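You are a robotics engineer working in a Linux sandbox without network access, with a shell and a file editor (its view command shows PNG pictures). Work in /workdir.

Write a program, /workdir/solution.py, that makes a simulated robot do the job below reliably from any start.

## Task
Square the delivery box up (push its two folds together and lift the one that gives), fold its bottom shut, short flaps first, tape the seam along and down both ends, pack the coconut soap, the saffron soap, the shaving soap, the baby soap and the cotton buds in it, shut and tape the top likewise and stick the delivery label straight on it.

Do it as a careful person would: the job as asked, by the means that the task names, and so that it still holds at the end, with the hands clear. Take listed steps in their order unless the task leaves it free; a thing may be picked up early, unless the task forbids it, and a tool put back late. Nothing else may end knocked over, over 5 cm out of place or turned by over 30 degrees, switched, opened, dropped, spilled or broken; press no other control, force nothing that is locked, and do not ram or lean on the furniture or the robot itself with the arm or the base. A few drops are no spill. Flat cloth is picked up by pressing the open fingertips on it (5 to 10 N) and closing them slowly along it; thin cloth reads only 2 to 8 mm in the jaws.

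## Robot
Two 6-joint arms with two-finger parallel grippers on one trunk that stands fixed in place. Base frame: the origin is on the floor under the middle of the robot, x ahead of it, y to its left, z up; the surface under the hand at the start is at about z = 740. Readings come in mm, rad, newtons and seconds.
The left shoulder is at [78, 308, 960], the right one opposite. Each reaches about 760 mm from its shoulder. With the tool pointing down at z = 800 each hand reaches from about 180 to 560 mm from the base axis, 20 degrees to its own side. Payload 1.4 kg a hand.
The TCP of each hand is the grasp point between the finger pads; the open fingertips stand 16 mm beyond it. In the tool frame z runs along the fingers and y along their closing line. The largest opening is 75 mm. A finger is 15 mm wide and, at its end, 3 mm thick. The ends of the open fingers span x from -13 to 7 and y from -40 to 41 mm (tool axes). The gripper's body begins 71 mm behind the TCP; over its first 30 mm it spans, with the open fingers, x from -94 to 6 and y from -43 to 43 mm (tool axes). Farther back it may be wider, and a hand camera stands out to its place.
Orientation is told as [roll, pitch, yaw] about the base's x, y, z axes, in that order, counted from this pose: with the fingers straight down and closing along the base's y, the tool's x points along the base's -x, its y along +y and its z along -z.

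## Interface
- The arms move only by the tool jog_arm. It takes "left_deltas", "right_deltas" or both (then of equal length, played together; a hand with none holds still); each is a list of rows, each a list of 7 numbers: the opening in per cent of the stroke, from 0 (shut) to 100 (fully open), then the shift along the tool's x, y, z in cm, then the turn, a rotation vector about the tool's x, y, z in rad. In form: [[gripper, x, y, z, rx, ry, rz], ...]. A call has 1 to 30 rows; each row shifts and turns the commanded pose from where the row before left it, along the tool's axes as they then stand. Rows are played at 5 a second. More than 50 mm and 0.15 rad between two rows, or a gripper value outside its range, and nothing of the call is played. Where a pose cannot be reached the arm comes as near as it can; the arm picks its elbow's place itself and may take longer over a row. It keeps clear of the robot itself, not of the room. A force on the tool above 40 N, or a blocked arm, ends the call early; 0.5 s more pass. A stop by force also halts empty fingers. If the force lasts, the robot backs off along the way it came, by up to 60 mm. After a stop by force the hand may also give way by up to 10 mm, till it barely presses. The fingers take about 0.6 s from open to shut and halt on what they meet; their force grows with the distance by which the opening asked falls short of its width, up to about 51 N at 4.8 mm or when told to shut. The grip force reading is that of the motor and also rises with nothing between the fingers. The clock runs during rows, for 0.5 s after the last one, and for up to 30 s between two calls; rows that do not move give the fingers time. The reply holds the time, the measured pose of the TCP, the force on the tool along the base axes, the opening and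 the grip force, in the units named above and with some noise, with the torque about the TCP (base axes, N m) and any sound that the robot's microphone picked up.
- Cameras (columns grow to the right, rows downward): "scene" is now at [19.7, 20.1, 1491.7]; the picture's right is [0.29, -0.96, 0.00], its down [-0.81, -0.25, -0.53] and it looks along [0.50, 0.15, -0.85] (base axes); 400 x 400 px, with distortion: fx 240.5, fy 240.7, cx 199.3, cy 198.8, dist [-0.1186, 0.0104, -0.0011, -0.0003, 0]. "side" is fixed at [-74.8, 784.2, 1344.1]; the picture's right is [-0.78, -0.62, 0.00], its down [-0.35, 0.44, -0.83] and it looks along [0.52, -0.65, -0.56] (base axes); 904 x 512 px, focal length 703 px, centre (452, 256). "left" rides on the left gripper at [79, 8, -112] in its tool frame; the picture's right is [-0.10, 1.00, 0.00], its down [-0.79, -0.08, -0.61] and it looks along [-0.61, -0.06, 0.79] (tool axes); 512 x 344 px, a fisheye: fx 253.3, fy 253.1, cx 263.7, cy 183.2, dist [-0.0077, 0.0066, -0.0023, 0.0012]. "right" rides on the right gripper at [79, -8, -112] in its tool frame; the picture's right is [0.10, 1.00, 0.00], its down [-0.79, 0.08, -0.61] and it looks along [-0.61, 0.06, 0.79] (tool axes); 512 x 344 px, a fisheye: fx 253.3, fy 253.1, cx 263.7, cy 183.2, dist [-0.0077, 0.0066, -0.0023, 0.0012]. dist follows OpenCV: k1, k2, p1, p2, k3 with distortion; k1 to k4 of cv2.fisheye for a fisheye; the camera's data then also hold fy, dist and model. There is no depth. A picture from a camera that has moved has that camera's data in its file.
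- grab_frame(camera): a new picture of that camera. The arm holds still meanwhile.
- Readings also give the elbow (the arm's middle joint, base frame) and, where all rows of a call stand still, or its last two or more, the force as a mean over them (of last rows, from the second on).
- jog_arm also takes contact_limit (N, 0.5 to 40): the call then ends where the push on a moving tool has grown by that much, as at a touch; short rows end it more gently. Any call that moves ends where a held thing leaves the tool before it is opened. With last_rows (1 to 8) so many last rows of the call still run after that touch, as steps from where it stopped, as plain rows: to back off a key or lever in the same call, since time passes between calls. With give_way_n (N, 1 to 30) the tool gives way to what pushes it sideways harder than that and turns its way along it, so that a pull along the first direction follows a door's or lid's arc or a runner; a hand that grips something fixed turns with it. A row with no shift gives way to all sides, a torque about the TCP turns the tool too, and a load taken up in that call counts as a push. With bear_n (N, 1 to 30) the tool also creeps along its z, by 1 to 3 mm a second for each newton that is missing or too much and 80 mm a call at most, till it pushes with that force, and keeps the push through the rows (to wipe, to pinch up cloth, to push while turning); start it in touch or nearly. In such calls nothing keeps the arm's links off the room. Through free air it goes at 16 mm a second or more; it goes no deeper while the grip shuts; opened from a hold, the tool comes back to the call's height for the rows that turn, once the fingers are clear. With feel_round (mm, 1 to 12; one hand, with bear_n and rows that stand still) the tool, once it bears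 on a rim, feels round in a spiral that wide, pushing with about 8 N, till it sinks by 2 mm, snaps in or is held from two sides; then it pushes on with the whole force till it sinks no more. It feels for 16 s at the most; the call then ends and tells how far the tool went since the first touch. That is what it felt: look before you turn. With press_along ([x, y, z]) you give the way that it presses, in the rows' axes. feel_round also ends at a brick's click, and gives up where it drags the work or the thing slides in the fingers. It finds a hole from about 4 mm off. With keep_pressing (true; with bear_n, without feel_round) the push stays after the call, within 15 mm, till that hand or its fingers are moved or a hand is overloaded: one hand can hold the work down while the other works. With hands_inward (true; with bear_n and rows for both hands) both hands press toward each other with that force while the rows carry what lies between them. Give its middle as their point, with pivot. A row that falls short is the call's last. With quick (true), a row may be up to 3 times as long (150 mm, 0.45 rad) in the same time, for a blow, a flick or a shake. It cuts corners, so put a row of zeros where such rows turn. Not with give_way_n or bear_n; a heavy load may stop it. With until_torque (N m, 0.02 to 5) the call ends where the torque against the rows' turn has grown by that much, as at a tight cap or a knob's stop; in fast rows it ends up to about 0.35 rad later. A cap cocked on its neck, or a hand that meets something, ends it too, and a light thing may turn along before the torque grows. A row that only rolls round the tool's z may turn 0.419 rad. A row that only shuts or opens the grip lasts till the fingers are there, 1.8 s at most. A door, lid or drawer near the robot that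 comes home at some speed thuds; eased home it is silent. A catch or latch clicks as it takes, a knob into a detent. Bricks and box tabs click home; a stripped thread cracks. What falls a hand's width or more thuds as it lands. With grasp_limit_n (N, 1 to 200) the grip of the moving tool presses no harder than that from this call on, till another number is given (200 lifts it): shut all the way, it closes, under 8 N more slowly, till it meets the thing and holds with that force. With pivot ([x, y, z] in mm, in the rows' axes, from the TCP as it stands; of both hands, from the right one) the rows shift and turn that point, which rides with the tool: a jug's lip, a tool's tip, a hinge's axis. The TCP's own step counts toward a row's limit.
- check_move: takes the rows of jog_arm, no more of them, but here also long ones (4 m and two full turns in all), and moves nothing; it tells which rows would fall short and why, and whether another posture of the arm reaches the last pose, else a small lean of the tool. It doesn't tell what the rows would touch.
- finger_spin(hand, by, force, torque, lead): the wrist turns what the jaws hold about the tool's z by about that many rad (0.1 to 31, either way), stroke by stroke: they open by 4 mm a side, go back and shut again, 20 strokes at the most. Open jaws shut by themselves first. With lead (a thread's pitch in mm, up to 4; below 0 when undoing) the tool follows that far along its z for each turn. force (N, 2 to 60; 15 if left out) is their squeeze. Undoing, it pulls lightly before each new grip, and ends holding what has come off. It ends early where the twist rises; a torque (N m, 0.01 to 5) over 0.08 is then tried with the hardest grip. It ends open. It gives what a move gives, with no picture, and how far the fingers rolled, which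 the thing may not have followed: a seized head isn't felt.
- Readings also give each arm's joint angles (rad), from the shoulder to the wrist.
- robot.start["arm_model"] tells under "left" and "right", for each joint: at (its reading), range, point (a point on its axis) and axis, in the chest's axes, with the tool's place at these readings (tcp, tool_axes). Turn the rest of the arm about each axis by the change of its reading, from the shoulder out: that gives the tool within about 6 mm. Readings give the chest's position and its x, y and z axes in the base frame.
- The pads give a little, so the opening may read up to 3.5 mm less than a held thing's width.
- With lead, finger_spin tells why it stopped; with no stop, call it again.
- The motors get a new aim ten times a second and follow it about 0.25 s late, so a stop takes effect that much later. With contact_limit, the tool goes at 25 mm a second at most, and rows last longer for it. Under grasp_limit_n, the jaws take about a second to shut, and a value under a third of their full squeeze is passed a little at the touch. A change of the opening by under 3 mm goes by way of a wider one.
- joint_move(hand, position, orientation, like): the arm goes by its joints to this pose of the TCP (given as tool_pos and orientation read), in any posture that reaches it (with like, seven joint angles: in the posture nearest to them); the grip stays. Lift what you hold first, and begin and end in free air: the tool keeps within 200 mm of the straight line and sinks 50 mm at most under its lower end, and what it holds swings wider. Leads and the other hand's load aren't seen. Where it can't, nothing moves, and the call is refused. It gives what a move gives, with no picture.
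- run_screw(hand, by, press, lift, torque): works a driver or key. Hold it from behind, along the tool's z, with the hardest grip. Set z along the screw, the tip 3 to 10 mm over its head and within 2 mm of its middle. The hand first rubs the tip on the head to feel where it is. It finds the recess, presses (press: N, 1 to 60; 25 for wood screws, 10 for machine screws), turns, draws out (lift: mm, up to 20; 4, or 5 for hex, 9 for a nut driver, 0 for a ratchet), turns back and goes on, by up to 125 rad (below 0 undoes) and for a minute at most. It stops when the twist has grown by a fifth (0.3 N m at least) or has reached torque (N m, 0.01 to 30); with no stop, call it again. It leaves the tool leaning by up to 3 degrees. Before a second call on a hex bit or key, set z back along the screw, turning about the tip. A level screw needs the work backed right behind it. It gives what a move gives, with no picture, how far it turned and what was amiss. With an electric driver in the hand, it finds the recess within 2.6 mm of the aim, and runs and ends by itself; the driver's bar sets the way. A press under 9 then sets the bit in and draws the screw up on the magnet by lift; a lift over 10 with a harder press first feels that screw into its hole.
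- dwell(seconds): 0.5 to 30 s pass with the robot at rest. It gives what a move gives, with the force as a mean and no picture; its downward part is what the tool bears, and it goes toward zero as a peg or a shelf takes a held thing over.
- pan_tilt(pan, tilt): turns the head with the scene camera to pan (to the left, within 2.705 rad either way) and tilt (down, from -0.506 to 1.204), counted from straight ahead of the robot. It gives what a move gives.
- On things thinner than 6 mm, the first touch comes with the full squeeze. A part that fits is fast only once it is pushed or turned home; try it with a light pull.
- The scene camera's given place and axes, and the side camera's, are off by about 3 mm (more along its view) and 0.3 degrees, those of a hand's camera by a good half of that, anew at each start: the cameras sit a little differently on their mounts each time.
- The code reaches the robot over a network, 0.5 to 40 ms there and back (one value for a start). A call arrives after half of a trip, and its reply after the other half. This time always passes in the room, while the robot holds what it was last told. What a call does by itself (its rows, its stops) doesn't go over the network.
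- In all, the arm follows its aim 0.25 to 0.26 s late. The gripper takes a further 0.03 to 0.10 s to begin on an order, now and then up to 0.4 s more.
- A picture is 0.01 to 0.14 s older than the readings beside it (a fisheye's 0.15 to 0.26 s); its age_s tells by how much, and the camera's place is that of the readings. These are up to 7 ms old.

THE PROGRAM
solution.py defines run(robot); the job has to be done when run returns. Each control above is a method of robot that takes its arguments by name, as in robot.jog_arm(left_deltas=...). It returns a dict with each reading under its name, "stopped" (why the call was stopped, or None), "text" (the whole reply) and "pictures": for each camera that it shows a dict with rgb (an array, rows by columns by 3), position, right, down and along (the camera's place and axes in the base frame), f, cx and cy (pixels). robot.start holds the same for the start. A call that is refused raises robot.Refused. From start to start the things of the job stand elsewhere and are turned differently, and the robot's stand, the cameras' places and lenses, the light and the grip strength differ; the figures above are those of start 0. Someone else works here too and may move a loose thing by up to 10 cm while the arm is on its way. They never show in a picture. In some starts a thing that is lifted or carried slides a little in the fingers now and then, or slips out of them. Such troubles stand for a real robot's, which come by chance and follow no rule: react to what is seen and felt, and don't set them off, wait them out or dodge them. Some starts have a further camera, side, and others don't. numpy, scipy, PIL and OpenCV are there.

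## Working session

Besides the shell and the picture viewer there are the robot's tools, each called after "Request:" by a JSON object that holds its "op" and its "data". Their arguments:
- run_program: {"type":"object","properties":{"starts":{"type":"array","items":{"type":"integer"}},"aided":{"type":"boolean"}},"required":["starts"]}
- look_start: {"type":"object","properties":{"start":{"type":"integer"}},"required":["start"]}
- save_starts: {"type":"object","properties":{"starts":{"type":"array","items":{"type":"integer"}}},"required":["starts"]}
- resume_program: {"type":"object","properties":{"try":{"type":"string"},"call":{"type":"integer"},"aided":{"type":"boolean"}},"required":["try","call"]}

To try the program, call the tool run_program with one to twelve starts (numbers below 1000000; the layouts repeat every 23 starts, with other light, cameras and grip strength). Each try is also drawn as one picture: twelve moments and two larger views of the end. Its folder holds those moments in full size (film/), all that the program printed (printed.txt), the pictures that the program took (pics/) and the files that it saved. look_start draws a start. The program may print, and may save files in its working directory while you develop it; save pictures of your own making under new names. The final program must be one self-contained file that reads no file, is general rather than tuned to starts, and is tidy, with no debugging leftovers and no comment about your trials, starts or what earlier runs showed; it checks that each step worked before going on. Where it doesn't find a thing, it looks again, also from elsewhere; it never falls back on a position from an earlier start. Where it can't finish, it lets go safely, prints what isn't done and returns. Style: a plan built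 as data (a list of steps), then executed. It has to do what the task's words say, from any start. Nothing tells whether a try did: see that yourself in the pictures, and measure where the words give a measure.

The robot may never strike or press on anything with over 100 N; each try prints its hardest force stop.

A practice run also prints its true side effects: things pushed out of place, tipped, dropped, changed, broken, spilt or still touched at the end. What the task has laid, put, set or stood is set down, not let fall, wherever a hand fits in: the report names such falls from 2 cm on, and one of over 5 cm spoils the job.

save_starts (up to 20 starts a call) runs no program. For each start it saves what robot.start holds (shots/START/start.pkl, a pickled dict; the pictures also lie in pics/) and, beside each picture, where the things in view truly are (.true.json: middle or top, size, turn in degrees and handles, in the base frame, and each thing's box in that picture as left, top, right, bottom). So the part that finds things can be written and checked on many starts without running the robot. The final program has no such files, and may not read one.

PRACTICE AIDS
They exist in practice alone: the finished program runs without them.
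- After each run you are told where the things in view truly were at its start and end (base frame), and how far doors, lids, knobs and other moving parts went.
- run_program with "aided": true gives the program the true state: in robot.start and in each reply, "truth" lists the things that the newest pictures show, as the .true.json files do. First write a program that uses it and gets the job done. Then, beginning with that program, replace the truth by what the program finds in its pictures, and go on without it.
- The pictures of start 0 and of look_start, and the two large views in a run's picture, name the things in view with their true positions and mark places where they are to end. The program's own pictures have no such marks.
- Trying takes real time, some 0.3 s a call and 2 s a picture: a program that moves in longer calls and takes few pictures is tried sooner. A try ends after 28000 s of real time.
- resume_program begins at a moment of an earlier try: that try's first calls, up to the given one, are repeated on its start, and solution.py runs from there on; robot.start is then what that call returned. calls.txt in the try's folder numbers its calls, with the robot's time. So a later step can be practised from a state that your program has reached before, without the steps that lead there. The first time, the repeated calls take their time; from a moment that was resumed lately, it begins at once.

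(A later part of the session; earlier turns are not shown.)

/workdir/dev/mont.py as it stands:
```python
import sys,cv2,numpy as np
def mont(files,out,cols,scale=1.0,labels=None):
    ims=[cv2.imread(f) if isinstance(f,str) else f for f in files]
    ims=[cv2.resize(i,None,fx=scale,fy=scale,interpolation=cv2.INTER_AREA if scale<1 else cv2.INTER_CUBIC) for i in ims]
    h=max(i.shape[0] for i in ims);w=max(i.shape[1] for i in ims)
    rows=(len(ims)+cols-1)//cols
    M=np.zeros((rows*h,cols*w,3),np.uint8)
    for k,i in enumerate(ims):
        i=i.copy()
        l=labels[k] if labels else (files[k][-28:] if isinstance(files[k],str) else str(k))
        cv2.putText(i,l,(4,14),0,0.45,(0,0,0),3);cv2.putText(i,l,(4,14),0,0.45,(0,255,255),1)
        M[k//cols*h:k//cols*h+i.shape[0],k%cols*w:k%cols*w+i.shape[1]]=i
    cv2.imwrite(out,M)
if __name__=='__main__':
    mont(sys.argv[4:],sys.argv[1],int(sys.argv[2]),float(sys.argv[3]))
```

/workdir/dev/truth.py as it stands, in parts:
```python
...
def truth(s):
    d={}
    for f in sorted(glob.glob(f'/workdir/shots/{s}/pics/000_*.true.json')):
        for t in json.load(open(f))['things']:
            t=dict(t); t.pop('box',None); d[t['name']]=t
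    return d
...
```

```bash
cd /workdir; mkdir -p src; cat > src/a_geom.py <<'E'
import math

import cv2
import numpy as np
from scipy import ndimage
from scipy.optimize import least_squares
from scipy.spatial.transform import Rotation

# ----------------------------------------------------------------------------------------------
# Geometry (mm and rad; poses are 4 x 4 matrices in the base frame)
# ----------------------------------------------------------------------------------------------

X, Y, Z = np.eye(3)
DEG = math.pi / 180
TABLE = 740.0


def vec(*values):
    return np.array(values, float)


def unit(v):
    v = np.asarray(v, float)
    return v / np.linalg.norm(v)


def rot(axis, angle):
    return cv2.Rodrigues(np.asarray(axis, float) * angle)[0]


def rotvec(R):
    return Rotation.from_matrix(R[:3, :3]).as_rotvec()


def pose(p=(0, 0, 0), R=None):
    T = np.eye(4)
    T[:3, 3] = p
    if R is not None:
        T[:3, :3] = R
    return T


def inv(T):
    return pose(-T[:3, :3].T @ T[:3, 3], T[:3, :3].T)


def apply(T, points):
    return np.asarray(points, float) @ T[:3, :3].T + T[:3, 3]


def shifted(T, by):
    return pose(T[:3, 3] + by, T[:3, :3])


def turn_about(point, axis, angle):
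    R = rot(axis, angle)
    return pose(point - R @ point, R)


def blend(A, B, s):
    turn = rotvec(A[:3, :3].T @ B[:3, :3])
    return pose(A[:3, 3] + s * (B[:3, 3] - A[:3, 3]), A[:3, :3] @ rot(turn, s))


def apart(A, B):
    """Distance and angle between two poses."""
    return np.linalg.norm(A[:3, 3] - B[:3, 3]), np.linalg.norm(rotvec(A[:3, :3].T @ B[:3, :3]))


def wrap(angle, period=2 * math.pi):
    return (angle + period / 2) % period - period / 2


def heading(v):
    return math.atan2(v[1], v[0])


def level(angle):
    return vec(math.cos(angle), math.sin(angle), 0)


def flat_pose(x, y, yaw, z=TABLE):
    return pose((x, y, z), rot(Z, yaw))


def tool_axes(fingers, closing):
    """Tool orientation from the fingers' direction and, roughly, their closing line."""
    z = unit(fingers)
    x = unit(np.cross(closing, z))
    return np.column_stack([x, np.cross(z, x), z])


def aimed(yaw, lean, roll=0.0):
    """Tool that leans from straight down toward the heading yaw and is rolled about its fingers."""
    return rot(Z, yaw) @ rot(Y, -lean) @ np.diag([-1.0, 1.0, -1.0]) @ rot(Z, roll)


# ----------------------------------------------------------------------------------------------
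# Arm kinematics
# ----------------------------------------------------------------------------------------------

SIDE = {"left": 1, "right": -1}
JOINT_AXES = (Z, Y, Y, Y, Z, X)
JOINT_ZERO = vec(0, 0, math.pi / 2, 0, 0, 0)
LINKS = (vec(20, 0, 0), vec(0, 0, 264), vec(245, 0, 60), vec(74, 0, 0), vec(0, 0, 0), vec(166.3, 0, -44))
TOOL_IN_WRIST = np.column_stack([-Z, Y, X])
JOINT_LOW = vec(-2.58, -1.535, 0.035, -1.535, -1.535, -2.059)
JOINT_HIGH = vec(2.58, 2.059, 3.054, 1.535, 1.535, 2.059)


def arm_base(hand):
    return vec(60, 300 * SIDE[hand], 960)


def joints_from_reading(hand, a):
    s = SIDE[hand]
    return vec(-s * a[0], a[1], a[3], a[4], s * (a[5] - math.pi / 2), -s * a[6])


def joints_as_reading(hand, q):
    s = SIDE[hand]
    return [float(a) for a in (-s * q[0], q[1], 0, q[2], q[3], s * q[4] + math.pi / 2, -s * q[5])]


def chain(hand, q):
    """Tool pose, and each joint's point, axis and link orientation."""
    p, R, points, axes, frames = arm_base(hand), np.eye(3), [], [], []
    for axis, angle, link in zip(JOINT_AXES, q - JOINT_ZERO, LINKS):
        points.append(p)
        axes.append(R @ axis)
        R = R @ rot(axis, angle)
        frames.append(R)
        p = p + R @ link
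    return pose(p, R @ TOOL_IN_WRIST), np.array(points), np.array(axes), frames


def forward(hand, q):
    return chain(hand, q)[0]


def jacobian(hand, q):
    T, points, axes, _ = chain(hand, q)
    return np.vstack([np.cross(axes, T[:3, 3] - points).T, axes.T])


def inverse(hand, T):
    """Joint angles for a tool pose, and their least margin to a limit (below 0: out of reach)."""
    R = T[:3, :3] @ TOOL_IN_WRIST.T
    wrist = T[:3, 3] - R @ LINKS[5] - arm_base(hand)
    q1 = heading(wrist)
    M = rot(Z, -q1) @ R
    pitch = math.atan2(-M[2, 0], M[0, 0])
    q5 = math.asin(max(-1.0, min(1.0, M[1, 0])))
    q6 = math.atan2(-M[1, 2], M[1, 1])
    out = math.hypot(wrist[0], wrist[1]) - LINKS[0][0] - LINKS[3][0] * math.cos(pitch)
    up = wrist[2] + LINKS[3][0] * math.sin(pitch)
    upper, fore, span = LINKS[1][2], math.hypot(LINKS[2][0], LINKS[2][2]), math.hypot(out, up)
    bend = math.acos(max(-1.0, min(1.0, (span ** 2 - upper ** 2 - fore ** 2) / (2 * upper * fore))))
    q2 = math.atan2(out, up) - math.atan2(fore * math.sin(bend), upper + fore * math.cos(bend))
    q3 = bend + math.atan2(LINKS[2][2], LINKS[2][0])
    q = vec(q1, q2, q3, wrap(pitch - q2 - q3 + math.pi / 2), q5, q6)
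    margin = min((q - JOINT_LOW).min(), (JOINT_HIGH - q).min(), (upper + fore - 3 - span) / 100)
    return q, margin


# ----------------------------------------------------------------------------------------------
# Cameras
# ----------------------------------------------------------------------------------------------

class View:
    """A picture with its lens and its camera's pose."""

    def __init__(self, data):
        self.rgb = np.asarray(data["rgb"])
        self.height, self.width = self.rgb.shape[:2]
        axes = np.column_stack([data["right"], data["down"], data["along"]])
        self.pose = pose(data["position"], Rotation.from_matrix(axes).as_matrix())
        self.focal = vec(data["f"], data.get("fy", data["f"]))
        self.centre = vec(data["cx"], data["cy"])
        self.model = data.get("model", "pinhole")
        self.dist = np.asarray(data.get("dist", np.zeros(5)), float)

    def _distort(self, x, y):
        k1, k2, p1, p2, k3 = self.dist
        r2 = x * x + y * y
        gain = 1 + r2 * (k1 + r2 * (k2 + r2 * k3))
        return (x * gain + 2 * p1 * x * y + p2 * (r2 + 2 * x * x),
                y * gain + p1 * (r2 + 2 * y * y) + 2 * p2 * x * y)

    def _fisheye_gain(self, angle):
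        a2 = angle * angle
        return 1 + a2 * (self.dist[0] + a2 * (self.dist[1] + a2 * (self.dist[2] + a2 * self.dist[3])))

    def pixels(self, local):
        """Pixels of points given in the camera's own frame."""
        x, y, z = local[..., 0], local[..., 1], local[..., 2]
        if self.model == "fisheye":
            r = np.maximum(np.hypot(x, y), 1e-9)
            angle = np.minimum(np.arctan2(r, z), 1.8)
            scale = angle * self._fisheye_gain(angle) / r
            u, v = x * scale, y * scale
        else:
            z = np.maximum(z, 1e-3)
            u, v = self._distort(np.clip(x / z, -3, 3), np.clip(y / z, -3, 3))
        return np.stack([u, v], -1) * self.focal + self.centre

    def project(self, points):
        return self.pixels(apply(inv(self.pose), points))

    def local_rays(self, pixels):
        n = (np.asarray(pixels, float) - self.centre) / self.focal
        u, v = n[..., 0], n[..., 1]
        if self.model == "fisheye":
            r = np.maximum(np.hypot(u, v), 1e-9)
            angle = r
            for _ in range(5):
                angle = r / self._fisheye_gain(angle)
            return np.stack([u / r * np.sin(angle), v / r * np.sin(angle), np.cos(angle)], -1)
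        x, y = u, v
        for _ in range(15):
            du, dv = self._distort(x, y)
            x, y = x + u - du, y + v - dv
        rays = np.stack([x, y, np.ones_like(x)], -1)
        return rays / np.linalg.norm(rays, axis=-1, keepdims=True)

    def rays(self, pixels):
        return self.local_rays(pixels) @ self.pose[:3, :3].T

    def on_level(self, pixels, z):
        """Where the pixels' rays meet the level plane at height z."""
        rays, eye = self.rays(pixels), self.pose[:3, 3]
        return eye + rays * ((z - eye[2]) / np.minimum(rays[..., 2:], -1e-6))

    def inside(self, pixels, border=2):
        u, v = pixels[..., 0], pixels[..., 1]
        ok = (u >= border) & (v >= border) & (u < self.width - 1 - border) & (v < self.height - 1 - border)
        if self.model == "fisheye":
            ok &= np.hypot(u - self.centre[0], v - self.centre[1]) < 1.03 * self.focal[0]
        return ok
E
cat > dev/x.py <<'E'
"""experiment helpers (development only)"""
import sys,json,pickle,os,glob
sys.path.insert(0,'/workdir/src')
from a_geom import *
np.set_printoptions(precision=2,suppress=True,linewidth=200)
def load_view(png):
    d=json.load(open(png[:-4]+'.json')); d['rgb']=cv2.imread(png)[:,:,::-1].copy(); return View(d)
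class Bot:
    def __init__(s,robot,cmd=None):
        s.r=robot; s.last=robot.start; s.n=0; s.log=[]
        s.cmd={h:s.meas(h) for h in SIDE}; s.grip={h:100. for h in SIDE}
        s.truth={t['name']:t for t in robot.start.get('truth',[])}
    def save(s,name,**kw):
        pickle.dump(dict(cmd=s.cmd,grip=s.grip,n=s.n,kw=kw),open(f'/workdir/dev/ck_{name}.pkl','wb')); print('CK',name,os.path.basename(os.getcwd()),s.n)
    def load(s,name):
        d=pickle.load(open(f'/workdir/dev/ck_{name}.pkl','rb')); s.cmd=d['cmd'];s.grip=d['grip'];s.n=d['n']; return d['kw']
    def meas(s,h):
        return pose(s.last[h+'_tool_pos'],Rotation.from_euler('xyz',s.last[h+'_orientation']).as_matrix()@np.diag([-1.,1,-1]))
    def q(s,h): return joints_from_reading(h,s.last[h+'_joint angles'])
    def F(s,h): return np.array(s.last[h+'_wrist_force'])
    def call(s,name,**kw):
        r=getattr(s.r,name)(**kw); s.n+=1
        if 't' in r:
            s.last=r
        for t in r.get('truth',[]): s.truth[t['name']]=t
        odd=[l for l in r['text'].split('\n') if not l.startswith(('t:','left_','right_','chest','head','taken')) and 'joints allow' not in l]
        if odd or r['stopped']: print('!',s.n,name,r['stopped'],odd)
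        return r
    def rec(s,**kw):
        s.log.append(dict(n=s.n,cmd={h:s.cmd[h].copy() for h in SIDE},last={k:v for k,v in s.last.items() if k not in('pictures','truth','text')},**kw)); pickle.dump(s.log,open('log.pkl','wb'))
    def look(s,c):
        r=s.call('grab_frame',camera=c); s.rec(cam=c,pic=r['pictures'][c],truth=r.get('truth')); return View(r['pictures'][c])
    def play(s,paths,**kw):
        """paths: hand -> list of (T,grip)"""
        n=max(len(p) for p in paths.values())
        for i in range(0,n,30):
            a={}
            for h,p in paths.items():
                rows=[]
                for k in range(i,min(n,i+30)):
                    T,g=p[min(k,len(p)-1)]; D=inv(s.cmd[h])@T
                    rows.append([float(g),*map(float,D[:3,3]/10),*map(float,rotvec(D))]); s.cmd[h]=T; s.grip[h]=g
                a[h+'_deltas']=rows
            r=s.call('jog_arm',**a,**kw)
            if r['stopped'] or 'out of reach' in r['text']:
                for h in paths: s.cmd[h]=s.meas(h)
                s.rec(); return False
            s.rec()
        return True
    def go(s,step=25,turn=0.12,grip=None,joint=False,kw={},**t):
        t={h:([v] if isinstance(v,np.ndarray) else list(v)) for h,v in t.items()}
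        paths={h:[] for h in t}; cur={h:s.cmd[h] for h in t}
        for k in range(max(map(len,t.values()))):
            nxt={h:t[h][min(k,len(t[h])-1)] for h in t}
            for h in t:
                q,m=inverse(h,nxt[h])
                if m<0: print('UNREACHABLE',h,q,m)
            f={h:((lambda u,a=inverse(h,cur[h])[0],b=inverse(h,nxt[h])[0],h=h:forward(h,a+u*(b-a))) if joint else (lambda u,a=cur[h],b=nxt[h]:blend(a,b,u))) for h in t}
            n=1
            for h in t:
                P=[f[h](u) for u in np.linspace(0,1,11)]
                d=np.array([apart(a,b) for a,b in zip(P,P[1:])]).max(0)*10
                n=max(n,int(np.ceil(max(d[0]/step,d[1]/turn)-1e-6)))
            for h in t:
                g=s.grip[h] if grip is None else (grip.get(h,s.grip[h]) if isinstance(grip,dict) else grip)
                paths[h]+=[(f[h]((i+1)/n),g) for i in range(n)]
            cur=nxt
        return s.play(paths,**kw)
    def setgrip(s,kw={},**g): return s.play({h:[(s.cmd[h],v)]*2 for h,v in g.items()},**kw)
    def box(s):
        o=[]
        for n,t in sorted(s.truth.items()):
            if n=='delivery box': o.append(f"box {t['centre']} yaw {t['yaw']} tilt {t['tilt']}")
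            elif n.startswith('delivery box') and 'now' in t: o.append(''.join(w[0] for w in n.split()[2:])+f"={t['now']:.0f}")
        return ' '.join(o)
E
cat > solution.py <<'E'
import sys; sys.path.insert(0,'/workdir/dev')
from x import *
def run(robot):
    b=Bot(robot); rng=np.random.default_rng(1)
    park={h:pose((230,SIDE[h]*520,1030),aimed(SIDE[h]*0.9,0.5)) for h in SIDE}
    b.go(joint=True,step=40,**park)
    for h in SIDE:
        e=Rotation.from_matrix(park[h][:3,:3]@np.diag([-1.,1,-1])).as_euler('xyz')
        b.call('joint_move',hand=h,position=park[h][:3,3].tolist(),orientation=e.tolist())
    b.look('scene'); b.look('side')
    c=np.array(b.truth['delivery box inside']['top'])+[80,-40,-73]
    for h in SIDE:
        k=0
        while k<24:
            yaw=heading(c-arm_base(h))+rng.uniform(-1,1); R=aimed(yaw,rng.uniform(-0.3,0.7),rng.uniform(-0.9,0.9))
            look=R@vec(-0.45,0,0.89)
            tgt=c+[rng.uniform(-50,200),rng.uniform(-100,100)+SIDE[h]*100,0]
            p=tgt-look*rng.uniform(260,420)-R@vec(79,0,-112)
            T=pose(p,R); q,m=inverse(h,T)
            if m<0.08 or p[2]<870 or p[0]>c[0]+130 or p[0]<250 or apply(T,[79,0,-112])[2]<960 or p[1]*SIDE[h]<-120: continue
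            k+=1
            b.go(joint=True,step=40,**{h:T}); b.call('dwell',seconds=0.5); b.look(h)
        b.go(joint=True,step=40,**{h:park[h]})
E
```

```text
(no output)
```

Request:
{"op": "run_program", "data": {"starts": [4,8], "aided": true}}

```text
start 4: the program ran to its end; ended at 169 s after 151 calls; force stops 0; side effects: none; picture: runs/004_start4/film.png
truly, at the start (base frame, mm): delivery box middle [410.0, 200.0, 742.0], turned -90.0 degrees; coconut soap middle [316.0, 441.0, 766.0], turned 145.0 degrees; delivery box inside top [365.0, 200.0, 813.0], turned -90.0 degrees; saffron soap middle [543.0, 493.0, 766.0], turned 148.0 degrees; shaving soap middle [514.0, 339.0, 760.0], turned 90.0 degrees; baby soap middle [582.0, 207.0, 764.0], turned 98.0 degrees; cotton buds middle [578.0, 395.0, 762.0], turned -89.0 degrees; delivery label middle [313.0, -135.0, 815.0], turned -90.0 degrees; delivery box back bottom flap middle [324.0, 60.0, 751.0], turned to 0.0 degrees (shut 90.0, open 0.0); label feeder middle [351.0, -135.0, 777.0], turned -90.0 degrees; delivery box back wall middle [410.0, 60.0, 751.0], turned to 178.0 degrees (shut 90.0, open 0.0); delivery box front bottom flap middle [324.0, 200.0, 742.0], turned to 0.0 degrees (shut 90.0, open 0.0); delivery box left bottom flap middle [328.0, 230.0, 748.0], turned to 0.0 degrees (shut 90.0, open 0.0); delivery box back top flap middle [496.0, 60.0, 751.0], turned to 0.0 degrees (shut 90.0, open 0.0); delivery box left wall middle [410.0, 230.0, 748.0], turned to 2.0 degrees (shut 90.0, open 0.0); display hook middle [352.0, 542.0, 751.0], turned -87.0 degrees
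truly, at the end (base frame, mm): delivery box middle [410.0, 200.0, 742.0], turned -90.0 degrees; coconut soap middle [316.0, 441.0, 766.0], turned 145.0 degrees; delivery box inside top [365.0, 200.0, 813.0], turned -90.0 degrees; saffron soap middle [543.0, 493.0, 766.0], turned 148.0 degrees; shaving soap middle [514.0, 339.0, 760.0], turned 90.0 degrees; baby soap middle [582.0, 207.0, 764.0], turned 98.0 degrees; cotton buds middle [578.0, 395.0, 762.0], turned -89.0 degrees; delivery label middle [313.0, -135.0, 815.0], turned -90.0 degrees; display hook middle [352.0, 542.0, 751.0], turned -87.0 degrees; display hook middle [352.0, 603.0, 751.0], turned -92.0 degrees; pink face cloth middle [381.0, -421.0, 760.0], its own corners [[315.0, -353.0, 748.0], [306.0, -480.0, 744.0], [458.0, -497.0, 745.0], [459.0, -319.0, 743.0]], 33% lying open; display hook middle [352.0, 659.0, 751.0], turned -88.0 degrees; red price ticket middle [465.0, 535.0, 755.0], turned -87.0 degrees; thumb nut middle [465.0, 605.0, 747.0], turned -90.0 degrees; purple bath sock middle [430.0, -674.0, 745.0], its own corners (two of the hem, then the upper outer ends) [[311.0, -576.0, 748.0], [400.0, -739.0, 746.0], [582.0, -737.0, 747.0], [579.0, -675.0, 750.0]], the middle of its top edge [414.0, -656.0, 745.0], 100% lying open; thumb nut middle [465.0, 660.0, 747.0], turned -90.0 degrees
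truly, parts that move: delivery box back bottom flap turns from 90 (shut) to 0 (open) degrees: 0 at the start, 0 to 0 on the way, 0 at the end; delivery box back wall turns from 90 (shut) to 0 (open) degrees: 178 at the start, 178 to 178 on the way, 178 at the end; delivery box front bottom flap turns from 90 (shut) to 0 (open) degrees: 0 at the start, 0 to 0 on the way, 0 at the end; delivery box left bottom flap turns from 90 (shut) to 0 (open) degrees: 0 at the start, 0 to 0 on the way, 0 at the end; delivery box back top flap turns from 90 (shut) to 0 (open) degrees: 0 at the start, 0 to 0 on the way, 0 at the end; delivery box left wall turns from 90 (shut) to 0 (open) degrees: 2 at the start, 2 to 2 on the way, 2 at the end; delivery box left top flap turns from 90 (shut) to 0 (open) degrees: 0 at the start, 0 to 0 on the way, 0 at the end; delivery box front top flap turns from 90 (shut) to 0 (open) degrees: 0 at the start, 0 to 0 on the way, 0 at the end

start 8: the program ran to its end; ended at 165 s after 151 calls; force stops 0; side effects: none; picture: runs/004_start8/film.png
truly, at the start (base frame, mm): delivery box middle [460.0, 0.0, 742.0], turned -90.0 degrees; coconut soap middle [634.0, 256.0, 766.0], turned 179.0 degrees; delivery box inside top [415.0, 0.0, 813.0], turned -90.0 degrees; saffron soap middle [412.0, 195.0, 766.0], turned -93.0 degrees; shaving soap middle [657.0, 160.0, 760.0], turned -90.0 degrees; baby soap middle [559.0, 177.0, 764.0], turned 44.0 degrees; cotton buds middle [502.0, 272.0, 762.0], turned 7.0 degrees; delivery label middle [363.0, -335.0, 815.0], turned -90.0 degrees; delivery box back bottom flap middle [374.0, -140.0, 751.0], turned to 0.0 degrees (shut 90.0, open 0.0); delivery box front bottom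 flap middle [374.0, 0.0, 742.0], turned to 0.0 degrees (shut 90.0, open 0.0); delivery box back wall middle [460.0, -140.0, 751.0], turned to 178.0 degrees (shut 90.0, open 0.0); delivery box left bottom flap middle [378.0, 30.0, 748.0], turned to 0.0 degrees (shut 90.0, open 0.0); display hook middle [402.0, 459.0, 751.0], turned -88.0 degrees; delivery box left wall middle [460.0, 30.0, 748.0], turned to 2.0 degrees (shut 90.0, open 0.0); display hook middle [402.0, 404.0, 751.0], turned -92.0 degrees; cross bar middle [340.0, 660.0, 752.0], turned -89.0 degrees
truly, at the end (base frame, mm): delivery box middle [460.0, 0.0, 742.0], turned -90.0 degrees; coconut soap middle [634.0, 256.0, 766.0], turned 179.0 degrees; delivery box inside top [415.0, 0.0, 813.0], turned -90.0 degrees; saffron soap middle [412.0, 195.0, 766.0], turned -93.0 degrees; shaving soap middle [657.0, 160.0, 760.0], turned -90.0 degrees; baby soap middle [559.0, 177.0, 764.0], turned 44.0 degrees; cotton buds middle [502.0, 272.0, 762.0], turned 7.0 degrees; delivery label middle [363.0, -335.0, 815.0], turned -90.0 degrees; cross bar middle [340.0, 660.0, 752.0], turned -89.0 degrees; header sign middle [398.0, 660.0, 778.0], turned -91.0 degrees; display hook middle [402.0, 459.0, 751.0], turned -88.0 degrees; display hook middle [402.0, 404.0, 751.0], turned -92.0 degrees; pink face cloth middle [431.0, -621.0, 760.0], its own corners [[366.0, -553.0, 748.0], [357.0, -680.0, 744.0], [509.0, -697.0, 745.0], [509.0, -519.0, 743.0]], 33% lying open; label feeder middle [401.0, -335.0, 777.0], turned -90.0 degrees; display hook middle [402.0, 342.0, 751.0], turned -87.0 degrees; thumb nut middle [515.0, 460.0, 747.0], turned -90.0 degrees
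truly, parts that move: delivery box back bottom flap turns from 90 (shut) to 0 (open) degrees: 0 at the start, 0 to 0 on the way, 0 at the end; delivery box front bottom flap turns from 90 (shut) to 0 (open) degrees: 0 at the start, 0 to 0 on the way, 0 at the end; delivery box back wall turns from 90 (shut) to 0 (open) degrees: 178 at the start, 178 to 178 on the way, 178 at the end; delivery box left bottom flap turns from 90 (shut) to 0 (open) degrees: 0 at the start, 0 to 0 on the way, 0 at the end; delivery box left wall turns from 90 (shut) to 0 (open) degrees: 2 at the start, 2 to 2 on the way, 2 at the end; delivery box left top flap turns from 90 (shut) to 0 (open) degrees: 0 at the start, 0 to 0 on the way, 0 at the end; delivery box front top flap turns from 90 (shut) to 0 (open) degrees: 0 at the start, 0 to 0 on the way, 0 at the end; delivery box back top flap turns from 90 (shut) to 0 (open) degrees: 0 at the start, 0 to 0 on the way, 0 at the end
```

```bash
cd /workdir; cat runs/004_start4/printed.txt | cut -c1-300; python3 dev/mont.py view/a.jpg 3 1 $(ls runs/004_start4/pics/*_scene.png | tail -1) $(ls runs/004_start4/pics/*_left.png | sed -n '3,4p') $(ls runs/004_start4/pics/*_right.png | sed -n '3,8p')
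```

```text
(no output)
```

View /workdir/view/a.jpg

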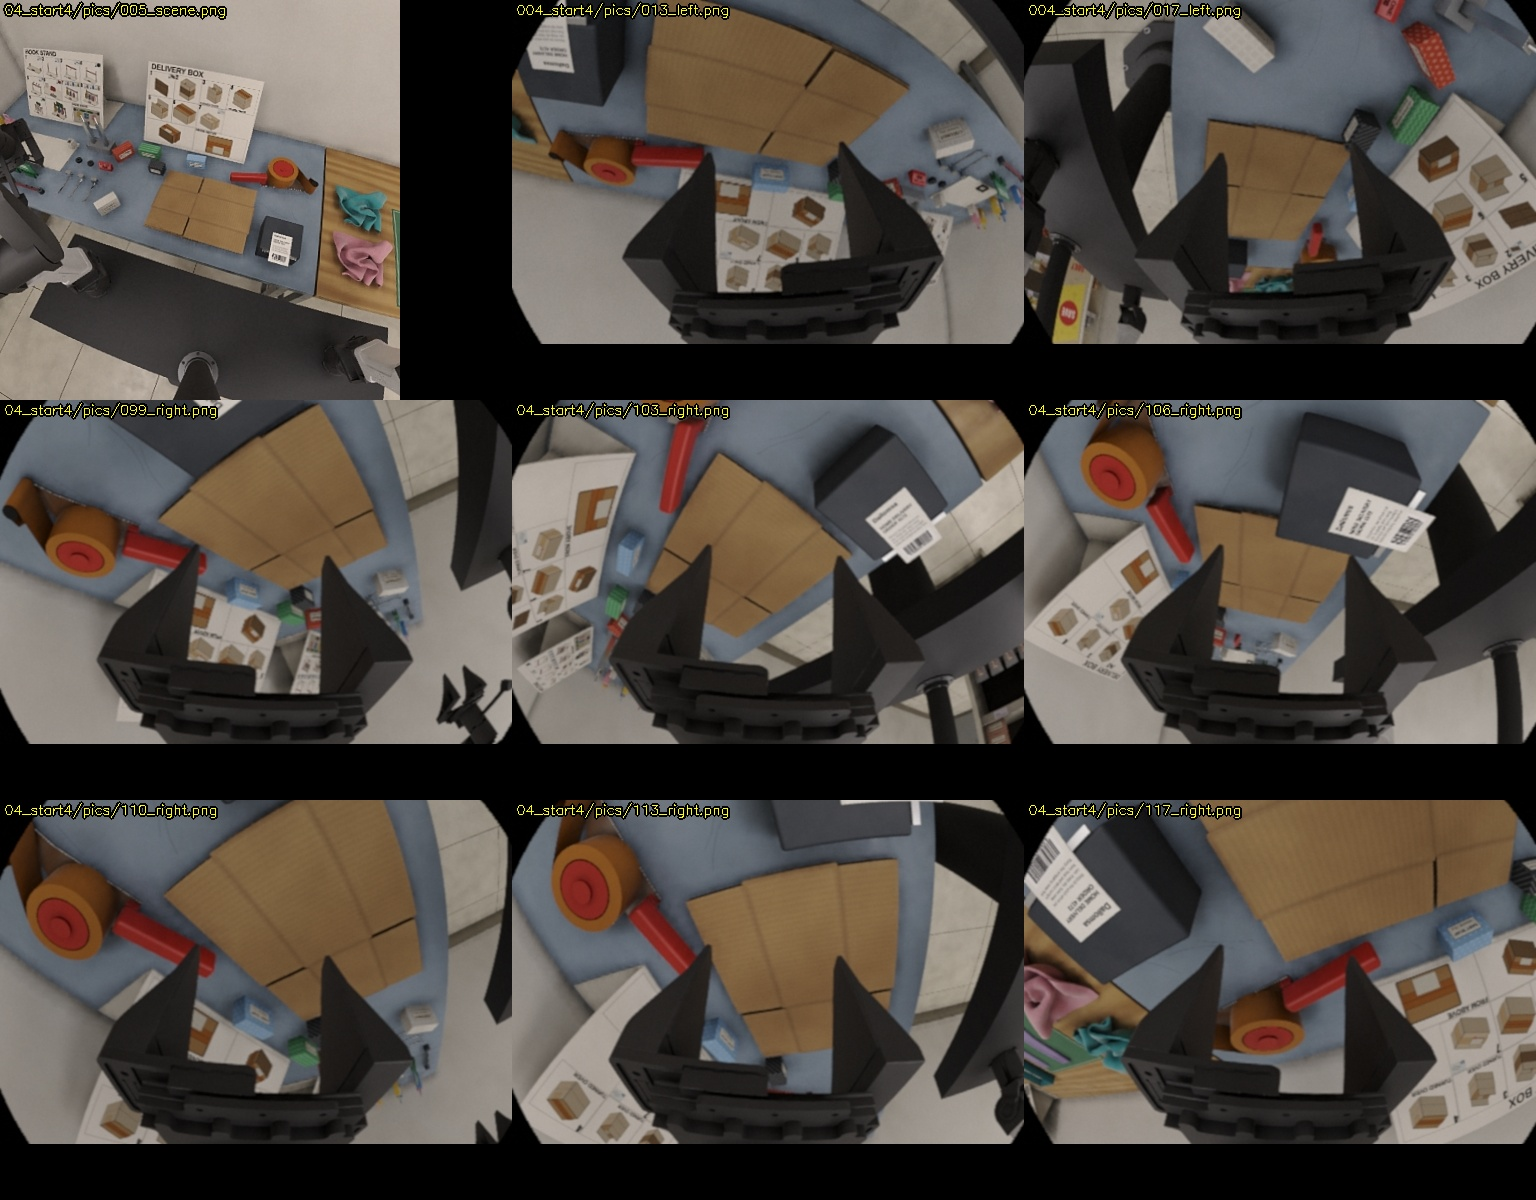

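```bash
cd /workdir; cat >> dev/x.py <<'E'
def rectify(v,T,xr,yr,res=1.0):
    xs=np.arange(xr[0],xr[1],res);ys=np.arange(yr[1],yr[0],-res)
    G=np.stack([*np.meshgrid(xs,ys),np.zeros((len(ys),len(xs)))],-1)
    uv=v.project(apply(T,G)).astype(np.float32)
    return cv2.remap(np.ascontiguousarray(v.rgb[:,:,::-1]),uv[...,0],uv[...,1],cv2.INTER_CUBIC)
def grid(im,xr,yr,res,step=50):
    for x in range(int(np.ceil(xr[0]/step))*step,xr[1],step):
        u=int((x-xr[0])/res); im[::4,u]=(0,255,255); cv2.putText(im,str(x),(u+2,im.shape[0]-4),0,0.4,(0,255,255))
    for y in range(int(np.ceil((yr[0]+1)/step))*step,yr[1],step):
        w=int((yr[1]-y)/res); im[w,::4]=(0,255,255); cv2.putText(im,str(y),(2,w-2),0,0.4,(0,255,255))
    return im
from mont import mont
E
cat > /tmp/t.py <<'E'
import sys; sys.path.insert(0,'/workdir/dev')
from x import *
L=[e for e in pickle.load(open('runs/004_start4/log.pkl','rb')) if 'cam' in e]
T=flat_pose(410,130,-90*DEG,751)
ims=[grid(rectify(View(L[i]['pic']),T,(-220,220),(-160,160),0.55),(-220,220),(-160,160),0.55) for i in (1,0,3,31)]
mont(ims,'view/a.jpg',2)
for e in L[2:6]+L[26:30]:
    h=e['cam'];l=e['last'];q=joints_from_reading(h,l[h+'_joint angles'])
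    M=pose(l[h+'_tool_pos'],Rotation.from_euler('xyz',l[h+'_orientation']).as_matrix()@np.diag([-1.,1,-1]))
    C=inv(M)@View(e['pic']).pose
    qc=inverse(h,e['cmd'][h])[0]
    tau=jacobian(h,q).T@np.r_[np.array(l[h+'_wrist_force'])/1000,l[h+'_wrist_torque']]
    print(h,forward(h,q)[:3,3]-M[:3,3],C[:3,3],rotvec(C).round(4).tolist(),(qc-q)*1000,tau)
E
python3 /tmp/t.py
```

```text
left [-0.28  0.35 -0.04] [  79.68    8.02 -112.58] [-0.4974, -0.5461, 1.5995] [-11.16  -5.61   8.4    3.7    7.82  -9.67] [-0.18 -0.16 -0.11  0.08 -0.16  0.  ]
left [-0.05  0.15 -0.21] [  79.47    8.5  -112.51] [-0.4972, -0.5475, 1.6014] [-4.31 11.24 -5.83  2.04  4.1  -9.71] [0.16 0.24 0.67 0.42 0.03 0.11]
left [-0.13 -0.37  0.03] [  79.23    7.16 -112.22] [-0.4972, -0.5454, 1.6012] [ 4.17  1.77  1.06 -0.42 -5.77  2.05] [-0.15 -0.07  0.26  0.31 -0.08 -0.09]
left [ 0.   -0.21 -0.21] [  79.43    7.86 -112.46] [-0.499, -0.5464, 1.5995] [-7.99 -3.85  4.49  0.03 10.14 -7.97] [ 0.15 -0.11 -0.53 -0.3   0.1   0.01]
right [-0.14  0.36  0.09] [  78.35   -7.54 -113.4 ] [-0.5352, -0.4842, 1.4135] [ 1.07 12.57 -9.8   2.8  -1.73  1.35] [ 0.14  0.59  0.72  0.37  0.06 -0.05]
right [0.29 0.   0.05] [  78.01   -7.78 -113.17] [-0.5361, -0.4823, 1.4138] [-3.22 -0.62  2.47 -6.28 10.04 -0.78] [-0.32 -0.39 -0.83 -0.49 -0.13  0.03]
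right [0.33 0.68 0.15] [  78.76   -8.26 -113.36] [-0.5337, -0.4846, 1.4122] [-0.51  0.84  3.86  1.11 -1.31 -3.09] [0.05 0.18 0.26 0.16 0.06 0.01]
right [ 0.03 -0.28 -0.43] [  78.46   -8.26 -113.42] [-0.5343, -0.4851, 1.4132] [-0.39 -6.21 -1.96  3.05  5.43 -0.19] [ 0.07  0.28  0.16 -0.02 -0.02  0.  ]
```

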